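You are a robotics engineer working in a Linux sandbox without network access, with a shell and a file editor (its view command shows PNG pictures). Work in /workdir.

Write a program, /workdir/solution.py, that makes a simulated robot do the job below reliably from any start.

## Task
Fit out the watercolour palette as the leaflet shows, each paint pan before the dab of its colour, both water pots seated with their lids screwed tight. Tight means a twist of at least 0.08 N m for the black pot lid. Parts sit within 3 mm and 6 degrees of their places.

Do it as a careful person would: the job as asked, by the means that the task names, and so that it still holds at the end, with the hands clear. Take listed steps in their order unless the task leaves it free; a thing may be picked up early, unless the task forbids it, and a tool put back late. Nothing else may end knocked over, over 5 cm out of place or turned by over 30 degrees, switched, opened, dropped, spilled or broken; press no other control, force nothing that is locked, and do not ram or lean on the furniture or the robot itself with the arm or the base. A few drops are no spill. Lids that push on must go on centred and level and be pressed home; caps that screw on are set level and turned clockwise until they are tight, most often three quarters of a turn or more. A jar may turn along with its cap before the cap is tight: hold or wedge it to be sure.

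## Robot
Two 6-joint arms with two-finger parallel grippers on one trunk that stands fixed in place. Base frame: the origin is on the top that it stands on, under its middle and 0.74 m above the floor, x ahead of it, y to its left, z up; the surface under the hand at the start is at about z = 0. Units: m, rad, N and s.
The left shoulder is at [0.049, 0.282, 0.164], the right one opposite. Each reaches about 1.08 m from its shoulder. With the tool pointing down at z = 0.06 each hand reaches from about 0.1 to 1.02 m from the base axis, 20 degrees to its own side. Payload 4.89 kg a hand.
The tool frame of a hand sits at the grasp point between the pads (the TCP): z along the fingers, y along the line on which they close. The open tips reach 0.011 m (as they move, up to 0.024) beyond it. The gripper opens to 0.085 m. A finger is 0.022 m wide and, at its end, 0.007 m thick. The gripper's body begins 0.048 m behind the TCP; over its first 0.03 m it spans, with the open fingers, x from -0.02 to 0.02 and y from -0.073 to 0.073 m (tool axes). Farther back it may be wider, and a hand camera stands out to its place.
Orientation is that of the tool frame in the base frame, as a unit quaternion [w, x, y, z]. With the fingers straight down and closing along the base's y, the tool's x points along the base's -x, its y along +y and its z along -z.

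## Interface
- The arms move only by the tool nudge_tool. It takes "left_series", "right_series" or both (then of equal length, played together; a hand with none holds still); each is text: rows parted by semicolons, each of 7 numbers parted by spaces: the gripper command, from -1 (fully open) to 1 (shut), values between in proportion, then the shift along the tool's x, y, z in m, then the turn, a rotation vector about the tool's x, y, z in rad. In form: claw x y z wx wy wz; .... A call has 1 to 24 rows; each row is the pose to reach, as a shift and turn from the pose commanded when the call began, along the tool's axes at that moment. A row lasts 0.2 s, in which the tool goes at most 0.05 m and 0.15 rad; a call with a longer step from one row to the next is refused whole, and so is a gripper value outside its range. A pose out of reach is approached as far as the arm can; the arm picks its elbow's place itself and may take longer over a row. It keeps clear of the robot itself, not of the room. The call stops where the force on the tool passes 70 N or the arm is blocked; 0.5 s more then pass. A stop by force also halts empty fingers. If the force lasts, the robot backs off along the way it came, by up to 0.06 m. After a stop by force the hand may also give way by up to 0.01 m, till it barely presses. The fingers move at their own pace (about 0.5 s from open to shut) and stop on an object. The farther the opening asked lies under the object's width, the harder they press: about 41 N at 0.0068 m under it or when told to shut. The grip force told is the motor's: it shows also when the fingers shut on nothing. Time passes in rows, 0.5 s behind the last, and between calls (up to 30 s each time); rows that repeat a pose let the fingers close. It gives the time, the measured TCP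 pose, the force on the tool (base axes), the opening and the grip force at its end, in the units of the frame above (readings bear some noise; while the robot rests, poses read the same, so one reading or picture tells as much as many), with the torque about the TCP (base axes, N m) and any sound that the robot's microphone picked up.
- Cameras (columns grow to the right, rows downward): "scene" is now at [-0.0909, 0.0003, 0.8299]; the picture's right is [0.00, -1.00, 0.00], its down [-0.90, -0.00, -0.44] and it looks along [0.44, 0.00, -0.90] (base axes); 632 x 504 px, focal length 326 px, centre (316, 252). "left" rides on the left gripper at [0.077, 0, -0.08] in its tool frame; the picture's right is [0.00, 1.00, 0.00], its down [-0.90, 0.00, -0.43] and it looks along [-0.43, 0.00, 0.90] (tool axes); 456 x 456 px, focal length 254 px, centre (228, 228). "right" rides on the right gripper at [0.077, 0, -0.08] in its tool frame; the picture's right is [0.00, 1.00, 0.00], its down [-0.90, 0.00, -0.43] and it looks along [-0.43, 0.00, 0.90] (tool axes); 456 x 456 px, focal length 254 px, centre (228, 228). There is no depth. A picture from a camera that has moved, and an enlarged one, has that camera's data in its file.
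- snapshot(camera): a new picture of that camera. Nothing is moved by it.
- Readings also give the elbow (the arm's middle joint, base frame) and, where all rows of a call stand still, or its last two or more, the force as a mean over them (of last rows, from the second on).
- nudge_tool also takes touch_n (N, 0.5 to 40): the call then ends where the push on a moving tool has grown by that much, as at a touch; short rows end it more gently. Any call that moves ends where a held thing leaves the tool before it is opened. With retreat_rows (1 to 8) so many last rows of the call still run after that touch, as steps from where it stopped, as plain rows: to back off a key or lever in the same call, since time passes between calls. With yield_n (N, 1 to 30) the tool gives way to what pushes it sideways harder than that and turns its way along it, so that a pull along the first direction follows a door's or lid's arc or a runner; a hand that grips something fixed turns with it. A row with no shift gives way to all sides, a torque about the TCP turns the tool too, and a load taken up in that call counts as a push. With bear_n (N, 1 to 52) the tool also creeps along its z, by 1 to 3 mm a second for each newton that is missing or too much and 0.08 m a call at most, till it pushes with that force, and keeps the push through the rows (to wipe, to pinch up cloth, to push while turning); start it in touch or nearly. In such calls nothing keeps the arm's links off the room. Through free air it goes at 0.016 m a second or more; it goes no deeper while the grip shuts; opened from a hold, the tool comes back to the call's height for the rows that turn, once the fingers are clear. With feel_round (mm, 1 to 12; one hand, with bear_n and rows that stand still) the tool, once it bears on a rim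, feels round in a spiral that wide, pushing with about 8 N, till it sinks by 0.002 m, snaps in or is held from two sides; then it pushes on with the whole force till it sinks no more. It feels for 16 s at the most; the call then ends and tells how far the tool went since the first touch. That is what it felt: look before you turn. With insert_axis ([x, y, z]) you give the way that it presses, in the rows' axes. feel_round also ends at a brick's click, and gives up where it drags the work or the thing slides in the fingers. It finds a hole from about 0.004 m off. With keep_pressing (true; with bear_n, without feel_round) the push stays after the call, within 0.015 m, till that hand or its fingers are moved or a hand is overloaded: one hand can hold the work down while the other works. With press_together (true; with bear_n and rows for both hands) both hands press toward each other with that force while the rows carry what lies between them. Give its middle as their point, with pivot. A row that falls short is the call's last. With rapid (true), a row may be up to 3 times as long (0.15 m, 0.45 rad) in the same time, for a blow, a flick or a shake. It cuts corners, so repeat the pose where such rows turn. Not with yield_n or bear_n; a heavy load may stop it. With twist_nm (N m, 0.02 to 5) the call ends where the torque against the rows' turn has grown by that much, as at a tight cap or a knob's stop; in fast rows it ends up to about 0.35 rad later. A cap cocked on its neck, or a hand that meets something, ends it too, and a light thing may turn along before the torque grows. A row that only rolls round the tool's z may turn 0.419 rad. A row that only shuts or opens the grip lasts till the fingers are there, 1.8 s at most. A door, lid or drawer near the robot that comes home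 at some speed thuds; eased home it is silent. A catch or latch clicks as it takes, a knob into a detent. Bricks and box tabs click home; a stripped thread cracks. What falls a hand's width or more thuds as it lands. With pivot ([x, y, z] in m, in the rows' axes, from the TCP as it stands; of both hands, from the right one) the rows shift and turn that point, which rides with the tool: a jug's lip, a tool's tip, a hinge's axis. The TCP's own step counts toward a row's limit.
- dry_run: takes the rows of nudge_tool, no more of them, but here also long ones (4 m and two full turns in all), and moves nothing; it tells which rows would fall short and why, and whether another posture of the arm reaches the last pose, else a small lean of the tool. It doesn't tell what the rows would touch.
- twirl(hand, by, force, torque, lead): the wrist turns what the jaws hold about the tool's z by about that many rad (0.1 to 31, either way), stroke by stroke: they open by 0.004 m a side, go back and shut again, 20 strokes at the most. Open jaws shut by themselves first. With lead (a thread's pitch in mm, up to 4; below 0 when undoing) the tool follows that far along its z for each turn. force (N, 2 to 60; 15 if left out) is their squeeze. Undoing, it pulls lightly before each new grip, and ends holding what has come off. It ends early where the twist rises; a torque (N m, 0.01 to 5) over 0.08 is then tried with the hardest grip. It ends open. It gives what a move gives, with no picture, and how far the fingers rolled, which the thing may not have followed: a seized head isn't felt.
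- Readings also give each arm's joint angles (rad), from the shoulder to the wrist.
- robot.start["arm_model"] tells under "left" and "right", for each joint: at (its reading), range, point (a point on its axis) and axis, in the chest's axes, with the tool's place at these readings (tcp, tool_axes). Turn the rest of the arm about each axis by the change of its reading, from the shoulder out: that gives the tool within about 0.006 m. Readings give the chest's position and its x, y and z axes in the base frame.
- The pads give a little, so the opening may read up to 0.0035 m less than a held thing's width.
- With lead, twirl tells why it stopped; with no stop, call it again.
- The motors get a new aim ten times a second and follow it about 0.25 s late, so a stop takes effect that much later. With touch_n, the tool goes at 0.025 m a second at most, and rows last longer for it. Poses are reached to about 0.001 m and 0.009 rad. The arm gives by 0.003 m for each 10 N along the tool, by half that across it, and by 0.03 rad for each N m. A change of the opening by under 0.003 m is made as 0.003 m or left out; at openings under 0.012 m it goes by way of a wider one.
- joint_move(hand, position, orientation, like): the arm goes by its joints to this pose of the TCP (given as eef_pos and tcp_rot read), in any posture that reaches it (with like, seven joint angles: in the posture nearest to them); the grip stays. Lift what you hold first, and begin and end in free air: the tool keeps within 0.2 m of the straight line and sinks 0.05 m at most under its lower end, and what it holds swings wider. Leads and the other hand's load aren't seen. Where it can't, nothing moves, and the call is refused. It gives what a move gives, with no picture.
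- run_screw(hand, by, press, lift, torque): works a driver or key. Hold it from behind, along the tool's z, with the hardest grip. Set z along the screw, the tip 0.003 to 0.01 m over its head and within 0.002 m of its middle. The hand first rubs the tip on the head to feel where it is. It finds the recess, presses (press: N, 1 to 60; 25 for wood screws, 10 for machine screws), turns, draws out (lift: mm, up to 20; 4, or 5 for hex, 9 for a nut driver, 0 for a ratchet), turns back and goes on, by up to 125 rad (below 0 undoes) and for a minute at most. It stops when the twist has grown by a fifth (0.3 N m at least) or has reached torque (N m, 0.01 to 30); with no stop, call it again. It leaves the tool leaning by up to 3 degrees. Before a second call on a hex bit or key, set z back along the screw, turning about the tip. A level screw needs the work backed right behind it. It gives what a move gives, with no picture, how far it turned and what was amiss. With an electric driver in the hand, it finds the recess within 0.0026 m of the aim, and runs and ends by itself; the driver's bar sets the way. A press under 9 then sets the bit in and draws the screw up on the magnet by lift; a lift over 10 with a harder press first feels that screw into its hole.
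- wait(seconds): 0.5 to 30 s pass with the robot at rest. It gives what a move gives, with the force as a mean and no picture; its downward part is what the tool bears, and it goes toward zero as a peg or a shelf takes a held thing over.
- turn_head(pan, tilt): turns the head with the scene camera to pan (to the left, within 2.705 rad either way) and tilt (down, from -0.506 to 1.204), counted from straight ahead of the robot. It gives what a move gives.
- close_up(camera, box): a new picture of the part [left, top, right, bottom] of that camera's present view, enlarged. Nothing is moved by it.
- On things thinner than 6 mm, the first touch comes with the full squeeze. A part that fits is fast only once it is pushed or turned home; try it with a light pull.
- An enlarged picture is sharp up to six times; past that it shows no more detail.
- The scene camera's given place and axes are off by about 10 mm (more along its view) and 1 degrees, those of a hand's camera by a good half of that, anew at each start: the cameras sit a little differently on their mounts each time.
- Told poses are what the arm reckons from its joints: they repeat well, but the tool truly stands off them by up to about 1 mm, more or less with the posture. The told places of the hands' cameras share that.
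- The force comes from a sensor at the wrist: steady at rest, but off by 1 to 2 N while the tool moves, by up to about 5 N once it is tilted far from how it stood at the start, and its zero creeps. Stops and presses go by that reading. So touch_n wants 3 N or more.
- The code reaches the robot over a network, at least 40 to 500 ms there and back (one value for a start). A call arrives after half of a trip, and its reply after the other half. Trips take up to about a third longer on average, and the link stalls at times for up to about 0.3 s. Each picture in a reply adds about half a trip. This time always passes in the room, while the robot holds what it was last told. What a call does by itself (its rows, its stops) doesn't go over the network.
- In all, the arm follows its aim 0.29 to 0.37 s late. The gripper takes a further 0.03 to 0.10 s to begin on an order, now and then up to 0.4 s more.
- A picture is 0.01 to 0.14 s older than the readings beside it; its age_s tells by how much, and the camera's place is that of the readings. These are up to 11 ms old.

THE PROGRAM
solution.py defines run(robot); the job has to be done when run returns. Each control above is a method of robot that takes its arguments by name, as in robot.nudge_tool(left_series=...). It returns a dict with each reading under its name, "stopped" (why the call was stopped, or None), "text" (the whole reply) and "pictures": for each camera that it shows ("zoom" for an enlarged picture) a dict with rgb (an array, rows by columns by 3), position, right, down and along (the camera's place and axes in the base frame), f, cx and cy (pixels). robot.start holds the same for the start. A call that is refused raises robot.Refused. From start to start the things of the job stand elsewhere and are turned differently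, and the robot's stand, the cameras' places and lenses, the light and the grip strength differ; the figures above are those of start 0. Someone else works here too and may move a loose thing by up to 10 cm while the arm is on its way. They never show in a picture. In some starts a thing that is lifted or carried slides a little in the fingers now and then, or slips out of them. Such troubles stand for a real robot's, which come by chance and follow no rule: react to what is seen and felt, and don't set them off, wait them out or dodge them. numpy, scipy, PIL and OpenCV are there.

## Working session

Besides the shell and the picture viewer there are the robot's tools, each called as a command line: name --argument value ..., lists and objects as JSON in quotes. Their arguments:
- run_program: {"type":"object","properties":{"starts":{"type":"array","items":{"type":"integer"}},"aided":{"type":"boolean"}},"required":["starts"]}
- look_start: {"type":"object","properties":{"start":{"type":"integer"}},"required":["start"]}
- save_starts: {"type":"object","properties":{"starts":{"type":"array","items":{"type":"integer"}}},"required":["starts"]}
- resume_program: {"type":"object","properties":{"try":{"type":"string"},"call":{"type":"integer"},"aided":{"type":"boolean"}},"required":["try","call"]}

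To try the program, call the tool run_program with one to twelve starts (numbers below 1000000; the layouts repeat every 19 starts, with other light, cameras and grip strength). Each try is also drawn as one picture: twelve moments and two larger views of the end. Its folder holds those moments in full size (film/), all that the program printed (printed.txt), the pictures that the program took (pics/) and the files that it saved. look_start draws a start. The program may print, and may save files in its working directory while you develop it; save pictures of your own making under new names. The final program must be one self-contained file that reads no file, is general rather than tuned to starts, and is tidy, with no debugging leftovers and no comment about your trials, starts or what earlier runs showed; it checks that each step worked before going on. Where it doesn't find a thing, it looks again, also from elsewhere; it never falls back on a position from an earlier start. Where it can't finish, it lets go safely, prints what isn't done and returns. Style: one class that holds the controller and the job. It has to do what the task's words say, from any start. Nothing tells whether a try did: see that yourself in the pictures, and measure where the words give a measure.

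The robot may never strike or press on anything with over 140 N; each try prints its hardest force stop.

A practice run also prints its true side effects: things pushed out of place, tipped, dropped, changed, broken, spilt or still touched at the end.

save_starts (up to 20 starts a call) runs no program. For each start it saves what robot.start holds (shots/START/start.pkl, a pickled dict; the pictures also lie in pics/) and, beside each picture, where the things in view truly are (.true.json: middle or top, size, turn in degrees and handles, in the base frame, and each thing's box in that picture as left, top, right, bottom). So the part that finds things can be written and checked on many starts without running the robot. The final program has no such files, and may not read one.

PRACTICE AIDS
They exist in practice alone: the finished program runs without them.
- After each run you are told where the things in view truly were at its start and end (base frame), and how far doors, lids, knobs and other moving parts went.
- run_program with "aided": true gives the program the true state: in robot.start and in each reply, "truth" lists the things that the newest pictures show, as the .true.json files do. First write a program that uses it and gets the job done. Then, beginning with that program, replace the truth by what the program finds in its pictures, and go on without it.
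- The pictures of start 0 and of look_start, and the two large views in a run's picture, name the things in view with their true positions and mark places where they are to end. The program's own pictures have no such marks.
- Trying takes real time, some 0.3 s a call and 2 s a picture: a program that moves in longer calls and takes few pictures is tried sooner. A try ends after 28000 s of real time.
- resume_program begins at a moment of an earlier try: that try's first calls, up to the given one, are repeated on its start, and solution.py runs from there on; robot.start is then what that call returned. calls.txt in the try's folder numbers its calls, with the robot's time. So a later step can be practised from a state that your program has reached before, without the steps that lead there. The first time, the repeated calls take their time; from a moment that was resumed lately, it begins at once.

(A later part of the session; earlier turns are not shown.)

View /tmp/v.png

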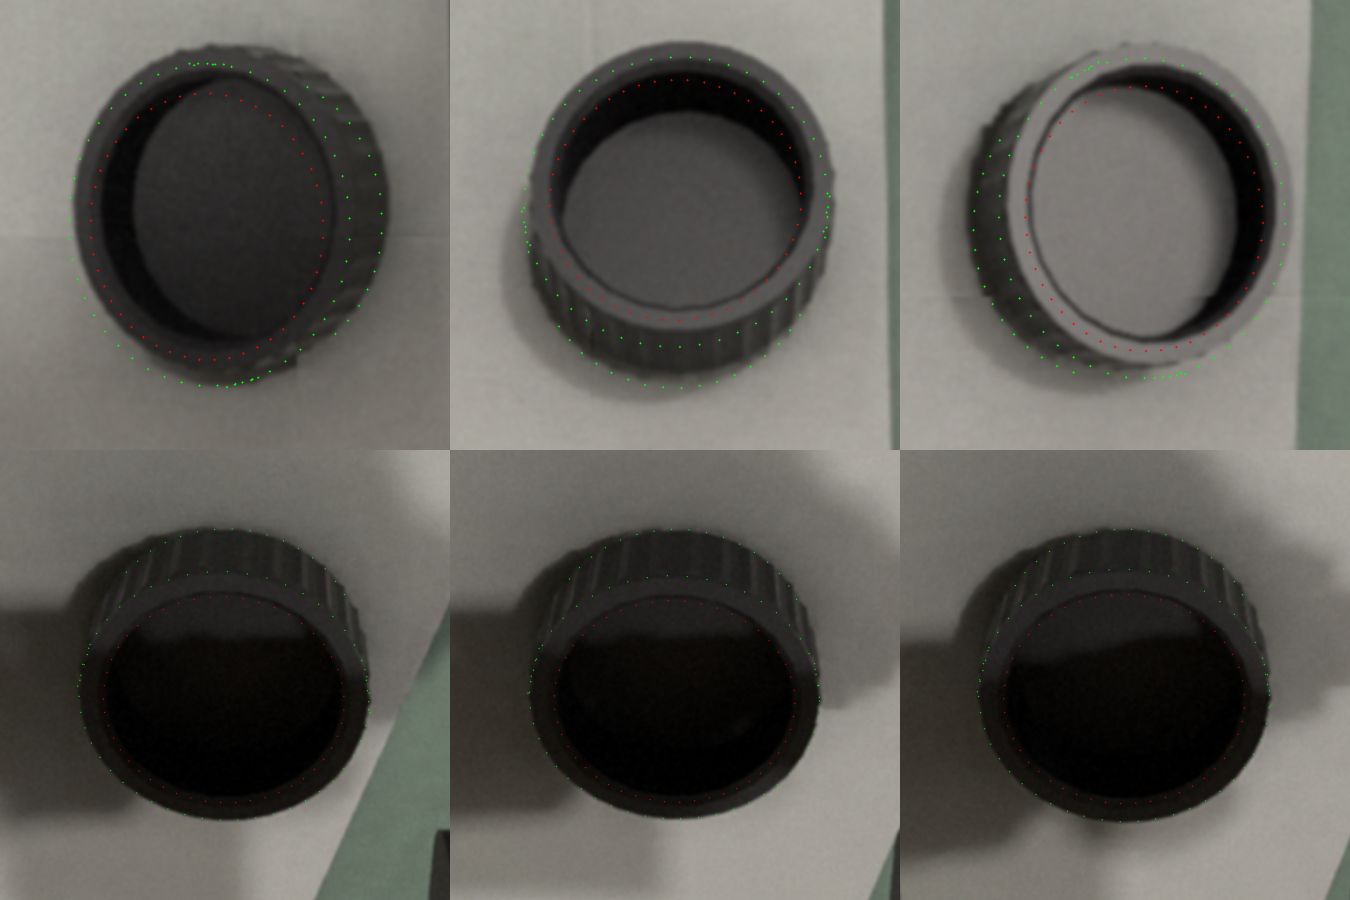

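```bash
cd /workdir; cat dev/rec.py; echo ------; cat dev/x2.py; echo ------; cat dev/x3.py; echo -----; cat dev/x1.py | head -40; cat dev/ed.py
```

```text
# ---- dev recorder
import pickle as _pickle, time as _time
class _Rec:
    def __init__(s, robot):
        s._r = robot; s.start = robot.start; s.Refused = robot.Refused; s.log = []; s.views = []
    def __getattr__(s, name):
        def call(**kw):
            t0 = _time.time()
            try:
                r = getattr(s._r, name)(**kw)
            except s.Refused as e:
                s.log.append((name, kw, 'REFUSED ' + str(e))); print('DBG refused', name, e); raise
            q = dict(r)
            if 'pictures' in q: q['pictures'] = {k: {a: b for a, b in v.items() if a != 'rgb'} for k, v in q['pictures'].items()}
            s.log.append((name, kw, q))
            return r
        return call
    def save(s, **extra):
        _pickle.dump(dict(start=s.start, log=s.log, dbg=s.views, **extra), open('rec.pkl', 'wb'))
------


# ---- dev instrumentation
import functools as _ft, traceback as _tb
np.set_printoptions(suppress=True, precision=2, linewidth=220)
_S = SimpleNamespace(views=[], sup=[], depth=0, cpu=_time.process_time())
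def _log(job, text):
    print(f"{job.reading['t']:5.0f} #{len(job.robot.log)} {' ' * _S.depth}{text}", file=_S.file, flush=True)
def _keep(job, tag, items):
    for view in _S.views:
        im = np.clip(view.image, 0, 255).astype(np.uint8)
        job.robot.views.append(dict(tag=tag, call=view.call, items=items, rgb=cv2.imencode('.png', im)[1], clear=cv2.imencode('.png', view.clear.astype(np.uint8))[1],
                                    **{k: v for k, v in vars(view).items() if k not in ('image', 'fields', 'clear', 'call')}))
    _S.views = []
def _wrap(name):
    def deco(f):
        orig = getattr(PaletteJob, name)
        setattr(PaletteJob, name, lambda self, *a, **k: f(self, _ft.partial(orig, self), *a, **k))
    return deco
def _d(a, b, axes=np.eye(3)):
    return f"d{(a - b)[:3, 3] @ axes * 1000} r{np.degrees(turn_vector(a[:3, :3] @ b[:3, :3].T) @ axes).round(1)}"
def _p(part):
    return f"{part.kind}@{(part.pose[:3, 3] * 1000).round().astype(int)} tilt {np.degrees(angle_between(part.pose[:3, 2], Z)):.0f}"
@_wrap('photo')
def _(job, f, *a, **k):
    v = f(*a, **k); v.call = len(job.robot.log); _S.views.append(v); return v
@_wrap('support')
def _(job, f, *a, **k):
    s = f(*a, **k); _S.sup.append((s.sum() / max(len(s), 25), len(s))); return s
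@_wrap('find_palette')
def _(job, f, v):
    r = f(v); _log(job, f"find_palette {r[1]:.2f}"); return r
@_wrap('calibrate')
def _(job, f, hand):
    r = f(hand); _log(job, f"calibrate {hand} {len(r)}"); _keep(job, 'cal', [('palette', job.palette)]); return r
@_wrap('take_stock')
def _(job, f, views, middle, radius, kinds):
    before = list(job.parts); t = _time.process_time(); f(views, middle, radius, kinds)
    new = [p for p in job.parts if all(p is not q for q in before)]; gone = [q for q in before if all(p is not q for p in job.parts)]
    _log(job, f"STOCK {middle} r{radius:.2f} views {len(views)} cpu {_time.process_time() - t:.0f} gone {[_p(p) for p in gone]} new {len(new)} " +
         str([f'{_p(p)} ag {p.agreement:.2f} ev {p.evidence:.2f}' for p in new if len(new) < 5 or p.agreement < 0.8 or p.pose[2, 2] < 0.97]) + f" missing {job.missing()}")
    _keep(job, 'stock', [(p.kind, p.pose) for p in job.parts])
@_wrap('confirm')
def _(job, f, part, views):
    _S.sup = []; p0 = part.pose; slot = job.slot_of(part); f(part, views)
    if _S.sup and (_S.sup[-1][0] < 0.75 or gap(p0, part.pose)[0] > 0.002): _log(job, f"confirm {_p(part)} {slot and slot.name} ag {_S.sup[-1][0]:.2f} n {_S.sup[-1][1]} {_d(part.pose, p0)}")
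@_wrap('plan')
def _(job, f, part, slot):
    t = _time.process_time(); m = f(part, slot)
    lean = lambda T: np.degrees(angle_between(-T[:3, 2], Z))
    _log(job, f"PLAN {slot.name} try {slot.tries} {_p(part)} " + (f"{m.hand} cost {m.cost:.2f} w {m.width} lean {lean(part.pose @ m.grip):.0f}/{lean(m.goal @ m.grip):.0f} " + ('' if m.slot else f'STAGE {m.goal[:3, 3]} tilt {np.degrees(angle_between(m.goal[:3, 2], Z)):.0f}') if m else 'NONE') + (f" cpu {_time.process_time() - t:.1f}" if _time.process_time() - t > 1 else ''))
    return m
@_wrap('look_again')
def _(job, f, hand, part):
    _S.sup = []; p0 = part.pose; r = f(hand, part)
    _log(job, f"  again {'' if r else 'FAILED '}ag {max(s[0] for s in _S.sup):.2f} {_d(part.pose, p0)}"); _keep(job, 'again', [(part.kind, part.pose)]); return r
@_wrap('look_in_hand')
def _(job, f):
    _S.sup = []; g0 = job.load.grip; r = f()
    _log(job, f"  held {'' if r else 'FAILED '}ag {np.array([s[0] for s in _S.sup])} {_d(inverse(job.load.grip), inverse(g0))}")
    _keep(job, 'held', [(job.load.part.kind, _S.views[-1].tool @ inverse(job.load.grip))]); return r
@_wrap('follow_palette')
def _(job, f, hand, views):
    _S.sup = []; p0 = job.palette; r = f(hand, views)
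    _log(job, f"  palette {'' if r else 'FAILED '}ag {np.array([q[0] for q in _S.sup[1:3]])} n {_S.sup[0][1]} {_d(job.palette, p0)}")
    if len(views) == 1: _keep(job, 'palette', [('pockets', job.palette)])
    return r
@_wrap('press_in')
def _(job, f, hand, tool, *a):
    f0 = np.array(job.reading[hand + '_force']); n = len(job.robot.log); r = f(hand, tool, *a)
    _log(job, f"  press {'' if r else 'FAILED '}{_d(job.measured(hand), tool)} F {np.array(job.reading[hand + '_force']) - f0} calls {len(job.robot.log) - n}"); return r
@_wrap('play')
def _(job, f, hand, poses, opening=None, **k):
    p0 = job.measured(hand); t0 = job.reading['t']; r = f(hand, poses, opening, **k)
    if 'insert_axis' in k: _log(job, f"  {'FEEL' if 'feel_round' in k else 'push'} {job.reading['t'] - t0:.1f}s {_d(job.measured(hand), p0)} " + str([l for l in job.reading['text'].split(chr(10)) if 'first touch' in l]))
    if r and 'as much as was asked' not in r and 'it sank' not in r and 'torque grew' not in r: _log(job, f"  STOP {r[:150]}")
    extra = [l for l in job.reading['text'].split('\n') if 'sound' in l or 'heard' in l]
    if extra: _log(job, f"  SOUND {extra}")
    return r
@_wrap('go')
def _(job, f, hand, goal, *a):
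    r = f(hand, goal, *a)
    if not r: _log(job, f"  go FAILED {hand} {goal[:3, 3]} {goal[:3, 2]}")
    return r
@_wrap('pick')
def _(job, f, *a):
    r = f(*a)
    if not r: _log(job, f"  pick FAILED")
    return r
@_wrap('holds')
def _(job, f, hand, width):
    r = f(hand, width)
    if not r: _log(job, f"  holds FAILED {width} {job.reading[hand + '_gripper_width']} at {job.measured(hand)[:3, 3] * 1000}")
    return r
@_wrap('tighten')
def _(job, f, hand, zero):
    n = len(job.robot.log); r = f(hand, zero)
    _log(job, f"  tighten {r} zero {zero} {[q[hand + '_ft_torque'][2] for _, _, q in job.robot.log[n - 1:]]}"); return r
@_wrap('screw')
def _(job, f, lid, slot):
    n = len(job.robot.log); r = f(lid, slot)
    _log(job, f"  screw {'' if r else 'FAILED '}" + str([(round(q['right_eef_pos'][2] * 1000, 1), q['right_force'], q['right_ft_torque'][2]) for _, kw, q in job.robot.log[n:] if 'bear_n' in kw])); return r

def run(robot):
    rec = _Rec(robot); job = PaletteJob(rec); _S.file = open('log.txt', 'w')
    try:
        job.work()
        job.finish()
    except Exception:
        print(_tb.format_exc())
    finally:
        print('cpu', round(_time.process_time() - _S.cpu), 'tries', [s.tries for s in job.slots])
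        rec.save(mats=job.mats, palette=job.palette, leaflet=job.leaflet, correction=job.correction, slots=job.slots, parts=job.parts, cradles=job.cradles)
------

import re as _re, pickle as _pk
def run(robot):
    job = PaletteJob(robot); job.clear_the_view()
    rng = np.random.default_rng(1); out = []
    for hand, opening, count in (('left', 0.041, 700), ('left', 0.085, 250), ('right', 0.06, 250)):
        job.set_fingers(hand, opening); side = SIDE[hand]; k = 0
        while k < count:
            kind = rng.random()
            lean = rng.uniform(0, 1.1) * rng.random() ** 0.5; way = rng.uniform(-np.pi, np.pi)
            R = turn(lean * np.array([np.cos(way), np.sin(way), 0])) @ turn(rng.uniform(-np.pi, np.pi) * Z) @ DOWN
            z = rng.uniform(0.01, 0.1) if rng.random() < 0.75 else rng.uniform(0.1, 0.35)
            if kind < 0.8:
                d = side * rng.uniform(-1.2, 0.7); centre = ARM_BASE * (1, side, 0)
            else:
                d = rng.uniform(-0.9, 0.9); centre = np.zeros(3)
            out_dir = np.array([np.cos(d), np.sin(d), 0])
            radii = np.linspace(0.34, 0.06, 21) if kind < 0.8 else np.linspace(0.26, 0.02, 21)
            poses = np.array([frame(centre + r * out_dir + z * Z, R) for r in radii])
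            P = job.posture(hand, poses)
            if not P.fine[:3].all(): continue
            first = job.glide(hand, job.aim[hand], poses[0]); n = len(first)
            rows = [first[n // 3], first[2 * n // 3]] + list(poses)
            try:
                text = robot.dry_run(**job.series(hand, rows, opening))['text']
            except robot.Refused as e:
                continue
            out.append((hand, opening, np.array(rows), text)); k += 1
    _pk.dump(out, open('dry.pkl', 'wb')); print(len(out))
-----
def _experiment(self, hand, part, tool, move):
    F = lambda: np.array(self.reading[hand + '_force'])
    off = lambda: (self.measured(hand) - tool)[:3, 3] * 1000
    f0 = F()
    stopped = self.slide(hand, shifted(tool, -0.004 * Z), 0.004, touch_n=4)
    print('DBG touch', part.kind, stopped, off(), F() - f0)
    if part.kind == 'lid':
        for k in range(3):
            r = self.robot.twirl(hand=hand, by=3.0, force=20, torque=0.15, lead=3); self.reading.update(r)
            print('DBG twirl', r['text'].split('\nt:')[0][:400], '|', r['stopped'], off(), [ (k,v) for k,v in r.items() if k not in self.robot.start and k!='truth'])
            if r['stopped']: break
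        self.aim[hand] = self.measured(hand)
        return
    for k in range(3):
        self.play(hand, [shifted(self.aim[hand], -0.0015 * Z)] * 3)
        print('DBG press', off(), F() - f0)
    self.play(hand, [shifted(self.aim[hand], 0.0045 * Z)] * 3)
    print('DBG eased', off(), F() - f0)
    self.play(hand, [shifted(self.aim[hand], 0.002 * Z)] * 3)
    print('DBG pulled', off(), F() - f0)
    self.play(hand, [shifted(self.aim[hand], -0.002 * Z)] * 3)
PaletteJob.experiment = _experiment
def run(robot):
    np.set_printoptions(suppress=True, precision=3, linewidth=200)
    rec = _Rec(robot); job = PaletteJob(rec); out = {}
    try:
        job.clear_the_view(); job.find_furnishings()
        job.survey_mat('left', {'pan': 12})
        job.survey_mat('right', dict(pot=2, lid=2, dish=2, brush=2))
        print('DBG found', len(job.parts), job.reading['t'])
        for k in (12, 14, 16, 18, 0, 1):
            slot = job.slots[k]
            c = [p for p in job.parts if p.kind == slot.kind and not any(s.part is p for s in job.slots)]
            if slot.kind == 'pan': c = sorted([p for p in c if p.tint is not None], key=lambda p: np.linalg.norm(p.tint - slot.tint))
            if slot.kind == 'brush': c = [p for p in c if p.colour == slot.colour]
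            part = slot.part = c[0]
            for attempt in range(3):
                t0 = _time.time(); move = job.plan(part, slot)
                print('DBG plan', slot.name, move and (move.hand, round(move.cost, 2), move.slot is not None, move.width, move.grip[:3, 3], move.grip[:3, 2]), round(_time.time() - t0, 1))
                if not move: break
def sub(path, old, new, count=1):
    path = '/workdir/src/' + path
    s = open(path).read()
    assert old in s, (path, old)
    open(path, 'w').write(s.replace(old, new, count))
```

```bash
cd /workdir; cat src/20_motion.py; cat src/30_setup.py
```

```text
    # ------------------------------------------------------------------- motion

    def measured(self, hand):
        w, x, y, z = self.reading[f"{hand}_tcp_rot"]
        return frame(self.reading[f"{hand}_eef_pos"], Rotation.from_quat([x, y, z, w]).as_matrix())

    @staticmethod
    def tip_length(opening):
        """How far the finger tips reach beyond the grasp point."""
        return np.sqrt(0.0575 ** 2 - (opening / 2 - 0.0055) ** 2) - 0.033

    def series(self, hand, poses, opening):
        """The poses as the text of a call, with turns that count on past half a circle."""
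        claw, rows, turned = np.clip(1 - 2 * opening / FULL_OPENING, -1, 1), [], NONE
        for step in (inverse(self.aim[hand]) @ pose for pose in poses):
            short = turn_vector(step[:3, :3])
            turned = min(short, short - 2 * np.pi * unit(short), key=lambda vector: np.linalg.norm(vector - turned))
            rows.append(np.r_[claw, step[:3, 3], turned])
        return {f"{hand}_series": ";".join(" ".join(f"{value:.5f}" for value in row) for row in rows)}

    def play(self, hand, poses, opening=None, **options):
        """Runs the hand through the poses, one a row. Returns why it was stopped, or None."""
        if opening is not None:
            self.opening[hand] = opening
        poses = list(poses)
        while poses:
            rows = MAX_ROWS
            while max(np.linalg.norm(turn_vector(self.aim[hand][:3, :3].T @ pose[:3, :3])) for pose in poses[:rows]) > 3.0:
                rows -= 1
            now, poses = poses[:rows], poses[rows:]
            reply = self.robot.nudge_tool(**self.series(hand, now, self.opening[hand]), **options)
            self.reading.update(reply)
            short = np.linalg.norm(self.measured(hand)[:3, 3] - now[-1][:3, 3]) > 0.01
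            if reply["stopped"] or short:
                self.aim[hand] = self.measured(hand)
                return reply["stopped"] or "fell short"
            self.aim[hand] = now[-1]
        return None

    def settle(self, hand):
        """Waits until the hand stands still, and counts further moves from where it then is."""
        for _ in range(6):
            before = self.measured(hand)
            self.reading.update(self.robot.wait(seconds=0.5))
            if np.abs(self.measured(hand) - before)[:3].max(0) @ (0.1, 0.1, 0.1, 1) < 0.0008:
                break
        self.aim[hand] = self.measured(hand)

    @staticmethod
    def posture(hand, poses):
        """How the arm stands at a pose, or at each of many, and whether it gets there. Its joints count from its base."""
        side, across, axis = SIDE[hand], poses[..., :3, 0], poses[..., :3, 2]
        wrist = poses[..., :3, 3] - HAND_LENGTH * axis - ARM_BASE * (1, side, 1)
        distance = np.hypot(wrist[..., 0], wrist[..., 1])
        heading = np.arctan2(wrist[..., 1], wrist[..., 0]) + side * np.arcsin(WRIST_OFFSET / np.maximum(distance, WRIST_OFFSET))
        ahead = np.stack([np.cos(heading), np.sin(heading), 0 * heading], -1)
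        link = unit(np.cross(axis, np.cross(Z, ahead)))
        joint = wrist - WRIST_LINK * link
        out, up = (joint * ahead).sum(-1), joint[..., 2]
        bend = np.arccos(np.clip((out ** 2 + up ** 2 - UPPER_ARM ** 2 - FOREARM ** 2) / (2 * UPPER_ARM * FOREARM), -1, 1))
        lean = (np.arctan2(out, up) - np.arctan2(FOREARM * np.sin(bend), UPPER_ARM + FOREARM * np.cos(bend)))[..., None]
        roll = np.arctan2((np.cross(link, across) * axis).sum(-1), -(link * across).sum(-1))
        fine = (distance > WRIST_OFFSET + 0.03) & (0.32 < bend) & (bend < ELBOW_LIMIT) & (np.abs(roll) < ROLL_LIMIT)
        return SimpleNamespace(heading=heading, roll=roll, fine=fine, inward=side * np.cross(ahead, Z), joint=joint, wrist=wrist,
                               elbow=UPPER_ARM * (np.sin(lean) * ahead + np.cos(lean) * Z))

    def limbs(self, hand, poses, opening):
        """The rods that make up an arm from its foot to its finger tips, each as two ends and a radius."""
        arm, base = self.posture(hand, poses), ARM_BASE * (1, SIDE[hand], 1)
        inward, elbow, joint = arm.inward, arm.elbow, arm.joint
        links = [(-0.164 * Z, -0.125 * Z, 0.0755), (-0.1 * Z, 0.02 * Z, 0.06), (0.038 * inward, 0.158 * inward, 0.06),
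                 (0.138 * inward, 0.138 * inward + 0.94 * elbow, 0.05), (elbow + 0.027 * inward, elbow + 0.147 * inward, 0.055),
                 (elbow + 0.007 * inward, joint - 0.127 * inward, 0.038), (joint - 0.147 * inward, joint - 0.007 * inward, 0.04),
                 (joint, arm.wrist, 0.04)]
        crossbars = [(0.072, 0, -0.106, 0.01), (0, 0.037 + 0.27 * opening, -0.062, 0.006),
                     (0, opening / 2 + 0.008, 0, -0.002), (0, opening / 2 + 0.002, 0.026, -0.015)]
        gripper = [(-0.26 * Z, -0.088 * Z, 0.042)] + [((x, -y, z), (x, y, z), radius) for x, y, z, radius in crossbars]
        return ([(base + start, base + end, radius) for start, end, radius in links]
                + [(poses[..., :3, :] @ np.r_[start, 1], poses[..., :3, :] @ np.r_[end, 1], radius) for start, end, radius in gripper])

    def elbow_room(self, hand, poses, opening):
        """For each pose, the arm's spare room toward itself, the mast, the other arm where it is parked, and the walls."""
        own = self.limbs(hand, poses, opening)
        rods = own + MAST + self.limbs(OTHER[hand], frame(PARKING[OTHER[hand]], DOWN), FULL_OPENING)
        starts, ends = (np.stack(np.broadcast_arrays(*(rod[k] for rod in rods)), 1).astype(np.float32) for k in (0, 1))
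        radii, spans = np.float32([rod[2] for rod in rods]), ends - starts
        room = np.full(len(poses), np.inf)
        for index in range(3, len(own)):
            apart = np.r_[:min(index - 2, 6), len(own):len(rods)]
            points = starts[:, [index]] + np.float32(span(0.5, 0.25) + 0.5)[:, None] * spans[:, [index]]
            gaps = rod_distances(points, starts[:, apart], spans[:, apart]) - radii[apart] - SELF_MARGIN
            walls = [(wall.level - points @ wall.outward).min(1) for wall in self.walls]
            room = np.minimum(room, np.min([gaps.min((1, 2))] + walls, axis=0) - radii[index])
        return room

    def bearing(self, hand, pose):
        """The tool's lean and its yaw, the latter counted the way that the wrist can turn."""
        lean = swing(-Z, pose[:3, 2])
        upright = turn(-lean) @ pose[:3, :3] @ DOWN
        yaw = np.arctan2(upright[1, 0], upright[0, 0])
        posture = self.posture(hand, pose)
        near = posture.heading + posture.roll
        return np.r_[lean, near + wrap(yaw - near)]

    def glide(self, hand, start, end, step=ROW_SHIFT):
        """The rows of an eased move that keeps the wrist away from the arm's own base."""
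        bearings = self.bearing(hand, start), self.bearing(hand, end)
        base = ARM_BASE * (1, SIDE[hand], 1)

        def wrist_offset(pose):
            return (pose[:3, 3] - HAND_LENGTH * pose[:3, 2] - base) * (1, 1, 0)

        nearest = min(np.linalg.norm(wrist_offset(start)), np.linalg.norm(wrist_offset(end)), 0.3)

        def at(share):
            bearing = bearings[0] + share * (bearings[1] - bearings[0])
            pose = frame(start[:3, 3] + share * (end[:3, 3] - start[:3, 3]), turn(bearing[:3]) @ turn(bearing[3] * Z) @ DOWN)
            offset = wrist_offset(pose)
            return shifted(pose, unit(offset) * max(0, nearest - np.linalg.norm(offset)))

        rows = max(np.linalg.norm(end[:3, 3] - start[:3, 3]) / step, np.linalg.norm(bearings[1] - bearings[0]) / ROW_TURN)
        for count in itertools.count(int(rows) + 1):
            paces = np.ones(count + 1)
            paces[[0, -1]] = 0.5
            poses = [start] + [at(share) for share in np.cumsum(paces) / paces.sum()]
            moves = [inverse(before) @ after for before, after in zip(poses, poses[1:])]
            if all(np.linalg.norm(move[:3, 3]) < 0.049 and np.trace(move[:3, :3]) > 1 + 2 * np.cos(0.147) for move in moves):
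                return poses[1:]

    def in_reach(self, hand, poses, opening):
        """Asks the robot whether the arm can follow the poses without meeting the robot itself."""
        picks = np.unique(np.linspace(0, len(poses) - 1, min(len(poses), MAX_ROWS)).round().astype(int))
        try:
            reply = self.robot.dry_run(**self.series(hand, [poses[k] for k in picks], opening))
        except self.robot.Refused:
            return False
        return "fall short" not in reply["text"]

    # ------------------------------------------------------------------ the room

    @staticmethod
    def outline(kind):
        """Points whose hull is a part's solid."""
        half = SIZE[kind] / 2
        if kind in ("lid", "dish"):
            return np.vstack([edge_oval(z * Z, half[0], 16)[:, :3] for z in (-half[2], half[2])])
        return grid([-1, 1], [-1, 1], [-1, 1]) * half

    @staticmethod
    def filling(kind):
        """Points spread through a part's box."""
        return grid(*(span(half, min(half, 0.012)) for half in SIZE[kind] / 2))

    @staticmethod
    def cells(points):
        return np.clip(((points[..., :2] - MAP_CORNER.astype(np.float32)) / MAP_CELL).astype(np.int32), 0, np.array(MAP_SHAPE) - 1)

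    def height_map(self, parts):
        """The heights of the furnishings and of the given parts."""
        heights = np.zeros(MAP_SHAPE, np.float32)

        def block(points):
            cells = self.cells(points)
            low, high = cells.min(0), cells.max(0) + 1
            patch = np.zeros(high - low, np.float32)
            cv2.fillConvexPoly(patch, cv2.convexHull((cells - low)[:, ::-1].astype(np.int32)), float(points[:, 2].max()))
            area = heights[low[0]:high[0], low[1]:high[1]]
            np.maximum(area, patch, out=area)

        def slab(pose, x, y, length, width, top):
            block(carry(pose, grid([x - length / 2, x + length / 2], [y - width / 2, y + width / 2], [top])))

        for x, y, radius, top in ROBOT_FEET:
            block(edge_oval((x, y, top), radius, 16)[:, :3])
        for mat in self.mats.values():
            slab(mat, 0, 0, *MAT_SIZE, 0)
        slab(self.palette, 0, 0, *PALETTE_SIZE, 0)
        rests = self.cradles + [self.palette @ frame((x, y, 0)) for x, y in BRUSH_PLACES.values()]
        for rest, way in itertools.product(rests, (-1, 1)):
            slab(rest, way * REST_OFFSET, 0, 0.008, 0.020, REST_TOP)
        depth, top = LEAFLET_SLOPE * np.sin(LEAFLET_LEAN), LEAFLET_SLOPE * np.cos(LEAFLET_LEAN)
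        for share in np.linspace(0, 1, 21):
            slab(self.leaflet, depth, 0, 2 * depth * (1 - share) + 0.02, LEAFLET_WIDTH + 0.02, share * top + 0.015)
        for wall in self.walls:
            slab(frame(wall.level * wall.outward, turn(swing(X, wall.outward))), 0.1, 0, 0.2, 1.8, 2.0)
        for part in parts:
            block(carry(part.pose, self.outline(part.kind)))
        return heights

    def others(self, *parts):
        return [other for other in self.parts if all(other is not part for part in parts)]

    def hand_points(self, opening):
        """Points on the fingers, and points on the rest of the hand, in the tool's frame."""
        half, tip = opening / 2, self.tip_length(opening)
        fingers = [grid(span(0.011, 0.0055), half + np.array([0, 0.004, 0.0075]), tip - np.array([0, 0.007, 0.015, 0.024]))]
        body = [grid(span(0.014, 0.014), half + np.array([0, 0.007, 0.014]), [tip - 0.032]),
                grid(span(0.015, 0.015), half + np.array([0, 0.014, 0.028]), [tip - 0.044]),
                grid(span(0.02, 0.02), [0, 0.02, 0.04, 0.056, 0.073], [-0.048, -0.078]),
                grid([0.04, 0.06, 0.08, 0.098], [0, 0.024], [-0.068, -0.09, -0.115])]
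        body += [edge_oval(z * Z, radius, 12)[:, :3] for z, radius in ((-0.08, 0.04), (-0.13, 0.042), (-0.18, 0.045), (-0.24, 0.06), (-0.29, 0.05))]
        return [np.vstack([points, points * (1, -1, 1)]) for points in (np.vstack(fingers), np.vstack(body))]

    def headroom(self, heights, poses, points):
        """For each pose, how far the points that ride on the tool stay above the height map at the least."""
        poses = np.asarray(poses, np.float32).reshape(-1, 4, 4)
        world = points.astype(np.float32) @ poses[:, :3, :3].transpose(0, 2, 1) + poses[:, None, :3, 3]
        cells = self.cells(world)
        return (world[..., 2] - heights[cells[..., 0], cells[..., 1]]).min(1)

    @staticmethod
    def widened(heights, margin):
        size = 2 * int(round(margin / MAP_CELL)) + 1
        return cv2.dilate(heights, cv2.getStructuringElement(cv2.MORPH_ELLIPSE, (size, size)))

    def routes(self, hand, start, goal, opening, heights, points):
        """Ways up, across and down to the goal that clear the height map, the walls and the robot, the lowest first."""
        heights = self.widened(heights, 0.008)
        if np.linalg.norm((goal - start)[:2, 3]) > 0.03:
            heights = np.maximum(heights, TALLEST_PART)
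        low = min(start[2, 3], goal[2, 3])
        ends = min(self.headroom(heights, [start, goal], points).min(), 0.005) - 0.002
        tightest = min(self.elbow_room(hand, np.array([start, goal]), opening).min(), 0.004) - 0.002
        detours = [(0, None)] + list(itertools.product((0.06, 0.14, 0.3), ROOMY_SPOTS * (1, SIDE[hand], 1)))
        for lift, (detour, spot) in itertools.product((0, 0.01, 0.02, 0.03, 0.045, 0.07, 0.11, 0.17, 0.3), detours):
            stops = [shifted(pose, max(0, low + lift - pose[2, 3]) * Z) for pose in (start, goal)]
            if detour:
                pulls = [(spot - stop[:3, 3]) * (1, 1, 0) for stop in stops]
                stops[1:1] = [shifted(stop, unit(pull) * min(np.linalg.norm(pull), detour)) for stop, pull in zip(stops, pulls)]
            across = [pose for leg in zip(stops, stops[1:]) for pose in self.glide(hand, *leg, step=0.012)]
            if self.headroom(heights, across, points).min() < 0.005:
                continue
            legs = [self.glide(hand, *leg) for leg in zip([start] + stops, stops + [goal]) if not np.allclose(*leg)]
            poses = np.array([pose for leg in legs for pose in leg] + [goal])
            if (self.headroom(heights, poses, points).min() > ends and self.posture(hand, poses).fine.all()
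                    and self.elbow_room(hand, poses, opening).min() > tightest):
                yield poses

    def go(self, hand, goal, opening=None):
        """Takes the hand, with what it holds, to a pose through free air. Returns whether it got there."""
        opening = self.opening[hand] if opening is None else opening
        if not self.posture(hand, goal).fine or self.elbow_room(hand, goal[None], opening)[0] < 0:
            return False
        if not self.parked[OTHER[hand]] and not self.park(OTHER[hand]):
            return False
        return self.travel(hand, goal, opening)

    def travel(self, hand, goal, opening):
        points = self.hand_points(opening) + self.hand_points(self.reading[f"{hand}_gripper_width"])
        if self.load is not None:
            points.append(carry(inverse(self.load.grip), self.filling(self.load.part.kind)))
        heights = self.height_map(self.others(self.load and self.load.part))
        for poses in itertools.islice(self.routes(hand, self.aim[hand], goal, opening, heights, np.vstack(points)), 5):
            if self.in_reach(hand, poses, opening):
                self.parked[hand] = False
                return self.play(hand, poses, opening) is None
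        return False

    def park(self, hand):
        self.parked[hand] = self.travel(hand, frame(PARKING[hand], DOWN), self.opening[hand])
        return self.parked[hand]

    # ---------------------------------------------------------- finding the scene

    def clear_the_view(self):
        """Raises both hands over everything on the table and sets them aside."""
        for hand in SIDE:
            start, aside = self.aim[hand], frame(PARKING[hand], DOWN)
            raised = shifted(start, max(0, aside[2, 3] - start[2, 3]) * Z)
            self.parked[hand] = self.play(hand, self.glide(hand, start, raised) + self.glide(hand, raised, aside)) is None

    def overview(self):
        """The scene camera's whole view, and an enlarged one of the work."""
        whole = self.photo("scene")
        self.head_camera = whole.told
        return whole, self.photo("scene", grid([0.1, 0.6], [-0.5, 0.56], [0]))

    def find_palette(self, view):
        """The palette's pose as a view of the scene camera has it, and how well it fits."""
        pose, _ = self.find_flat("board", np.array([0.32, 0.03, PALETTE_TOP]), (0.2, 0.26), np.radians(range(0, 360, 4)), [view])
        both = [pose, pose @ frame(NONE, turn(np.pi * Z))]
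        both = [self.fit(self.models["palette"], pose, [view], (0.008, 0.005, 0.003, 0.002), [1, 1, 0.02, 0.02, 0.02, 1]) for pose in both]
        scores = [self.agreement(self.models["palette"], pose, [view], 0.001) for pose in both]
        return both[np.argmax(scores)], max(scores)

    @staticmethod
    def levelled(pose, height):
        return frame((*pose[:2, 3], height), turn(np.arctan2(pose[1, 0], pose[0, 0]) * Z))

    def look_from(self, hand, eye, target):
        """The tool pose that has the camera at the eye and the target clear of the fingers."""
        rotation = turn(swing(DOWN @ unit(np.array([-0.17, 0, 1])), unit(target - eye))) @ DOWN
        return frame(eye - rotation @ inverse(self.mount[hand])[:3, 3], rotation)

    def sight_palette(self, view):
        """The palette's pose as one view of a hand's camera has it, and how well it fits."""
        model = self.models["palette"]
        guesses = [self.palette @ frame(NONE, turn(yaw * Z)) for yaw in span(0.06, 0.02)]
        best = self.search(model, guesses, grid(span(0.036, 0.003), span(0.036, 0.003), span(0.008, 0.008)), [view], 0.002)[0]
        poses = [self.fit(model, best @ frame(columns * PAN_PITCH * X), [view], (0.005, 0.004, 0.003, 0.002, 0.0015, 0.001),
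                          [1, 1, 1, 0.03, 0.03, 1]) for columns in (-1, 0, 1)]
        scores = [self.agreement(model, pose, [view], 0.001) for pose in poses]
        return poses[np.argmax(scores)], max(scores)

    def calibrate(self, hand):
        """Finds how a hand's camera sits on its mount, from views of the palette. Returns these views."""
        middle, views, sightings = self.palette[:3, 3], [], []
        for yaw, offset, height in ((-1.0, (0.0, 0.06), 0.24), (-0.3, (-0.03, -0.07), 0.16), (0.4, (0.03, 0.07), 0.17),
                                    (1.1, (0.0, -0.06), 0.24), (0.7, (0.0, 0.0), 0.28), (-0.6, (0.0, 0.0), 0.28)):
            rotation = turn(-SIDE[hand] * (yaw + 0.4) * Z) @ DOWN
            if len(views) < 4 and self.go(hand, frame(middle + rotation @ (-0.02 - offset[0], offset[1], -height), rotation), FULL_OPENING):
                self.settle(hand)
                view = self.hide_fingers(self.photo(hand))
                pose, score = self.sight_palette(view)
                if score > 0.8:
                    views.append(view)
                    sightings.append(inverse(view.pose) @ pose)
        if len(views) < 3:
            return []
        correction, palette = self.solve_mount(views, sightings)
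        if max(gap(view.told @ correction @ seen, palette)[0] for view, seen in zip(views, sightings)) > 0.004:
            return []
        self.correction[hand], self.palette = correction, palette
        for view, seen in zip(views, sightings):
            view.pose = self.palette @ inverse(seen)
        return views

    def solve_mount(self, views, sightings):
        """The camera's correction and the palette's pose that make all sightings of it agree."""
        corners = grid([-0.12, 0.12], [-0.09, 0.09], [0])

        def unpack(values):
            return frame(values[:3], turn(values[3:6])), self.palette @ frame((*values[6:8], 0), turn(values[8] * Z))

        def misses(values):
            correction, palette = unpack(values)
            errors = [carry(view.told @ correction @ seen, corners) - carry(palette, corners) for view, seen in zip(views, sightings)]
            return np.r_[np.ravel(errors) / 0.0005, values[:3] / 0.008, values[3:6] / 0.012]

        return unpack(least_squares(misses, np.zeros(9), x_scale=1e-3, loss="soft_l1", f_scale=2).x)

    def find_furnishings(self, pan, tilt):
        """Finds the palette with its dabs, the leaflet's stand, the two mats and the walls. Returns whether it did."""
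        self.clear_the_view()
        self.reading.update(self.robot.turn_head(pan=pan, tilt=tilt))
        whole, view = self.overview()
        seen, score = self.find_palette(view)
        if score < 0.4:
            return False
        self.palette = self.levelled(seen, PALETTE_TOP)
        self.leaflet, _ = self.find_flat("leaflet", np.array([0.56, 0.04, 0]), (0.15, 0.25), span(0.5, 0.035), [whole])
        self.make_slots(self.calibrate("left"))
        if any(slot.kind == "pan" and slot.tint is None for slot in self.slots) or not self.calibrate("right"):
            return False
        self.correction["scene"] = inverse(view.told) @ self.palette @ inverse(seen) @ view.pose
        for picture in (whole, view):
            picture.pose = picture.told @ self.correction["scene"]
        self.leaflet = self.fit(self.models["leaflet"], self.leaflet, [whole], (0.025, 0.015, 0.008, 0.004), LEVEL)
        for hand, side in SIDE.items():
            middle = np.array([0.33, self.palette[1, 3] + side * 0.33, MAT_TOP])
            self.mats[hand], _ = self.find_flat("mat", middle, (0.1, 0.1), span(0.5, 0.035), [view])
        table, score = self.find_flat("table", np.array([0.33, 0.03, 0]), (0.1, 0.15), span(0.1, 0.02), [whole])
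        self.walls = [SimpleNamespace(outward=table[:3, :3] @ side, level=table[:3, 3] @ table[:3, :3] @ side + half - WALL_MARGIN)
                      for side, half in zip(WALL_SIDES, np.divide(TABLE_SIZE, 2))]
        return score > 0.25

    def make_slots(self, views):
        """Lists the places on the palette in the leaflet's order, each pan's with the colour of its dab."""
        def add(name, kind, x, y, bottom, tint=None, colour=None, base=None):
            self.slots.append(SimpleNamespace(name=name, kind=kind, place=frame((x, y, bottom + SIZE[kind][2] / 2)),
                                              tint=tint, colour=colour, base=base, loose=kind == "lid", part=None, tries=0))

        self.slots = []
        dab, strip = grid(span(0.006, 0.002), span(0.002, 0.001), [0]), grid([-0.0135, 0.0135], [-0.004, -0.003, 0.003, 0.004], [0])
        for number, (x, y) in enumerate(PAN_PLACES):
            tint = self.tint(views, self.palette @ frame((x, y + DAB_OFFSET, 0)), dab, strip)
            add(f"paint pan {number + 1}", "pan", x, y, -SEAT_DEPTH["pan"], tint=tint)
        for number, (x, y) in enumerate(POT_PLACES):
            add(f"water pot {number + 1}", "pot", x, y, -SEAT_DEPTH["pot"])
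        for pot in self.slots[-2:]:
            add(f"lid of {pot.name}", "lid", *pot.place[:2, 3], POT_BODY - SEAT_DEPTH["pot"], base=pot)
        for colour, (x, y) in BRUSH_PLACES.items():
            add(f"{colour} brush", "brush", x, y, -SEAT_DEPTH["brush"], colour=colour)
        for number, (x, y) in enumerate(DISH_PLACES):
            add(f"mixing dish {number + 1}", "dish", x, y, -SEAT_DEPTH["dish"])

    def move_palette(self, pose):
        """Notes a new pose of the palette, and with it of the parts that sit in it."""
        for slot in self.slots:
            if slot.part:
                slot.part.pose = pose @ inverse(self.palette) @ slot.part.pose
        self.palette = pose

    def follow_palette(self, hand, views):
        """Notes where the views show the palette. Where they miss it, looks for it afresh and returns False."""
        model = self.models["pockets"]
        if len(self.support(model, self.palette, views)) < 30 * len(views):
            return True
        guesses = [self.palette @ frame(NONE, turn(yaw * Z)) for yaw in span(0.06, 0.02)]
        guesses = [self.palette, self.search(model, guesses, grid(span(0.014, 0.002), span(0.014, 0.002), [0]), views, 0.0012)[0]]
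        leeway = [0.005, 0.005, 0.0005, 0.002, 0.002, 0.01]
        poses = [self.fit(model, guess, views, (0.003, 0.002, 0.0015, 0.001, 0.0007), leeway) for guess in guesses]
        scores = np.array([self.agreement(model, pose, views, 0.0007) for pose in poses])
        if scores.max() > 0.55:
            self.move_palette(self.levelled(poses[np.argmax(scores - (0, 0.08))], PALETTE_TOP))
            return True
        self.park(hand)
        pose, score = self.find_palette(self.without(self.overview()[1:], self.others(self.load and self.load.part))[0])
        if score > 0.4:
            self.move_palette(self.levelled(pose, PALETTE_TOP))
        return False
```

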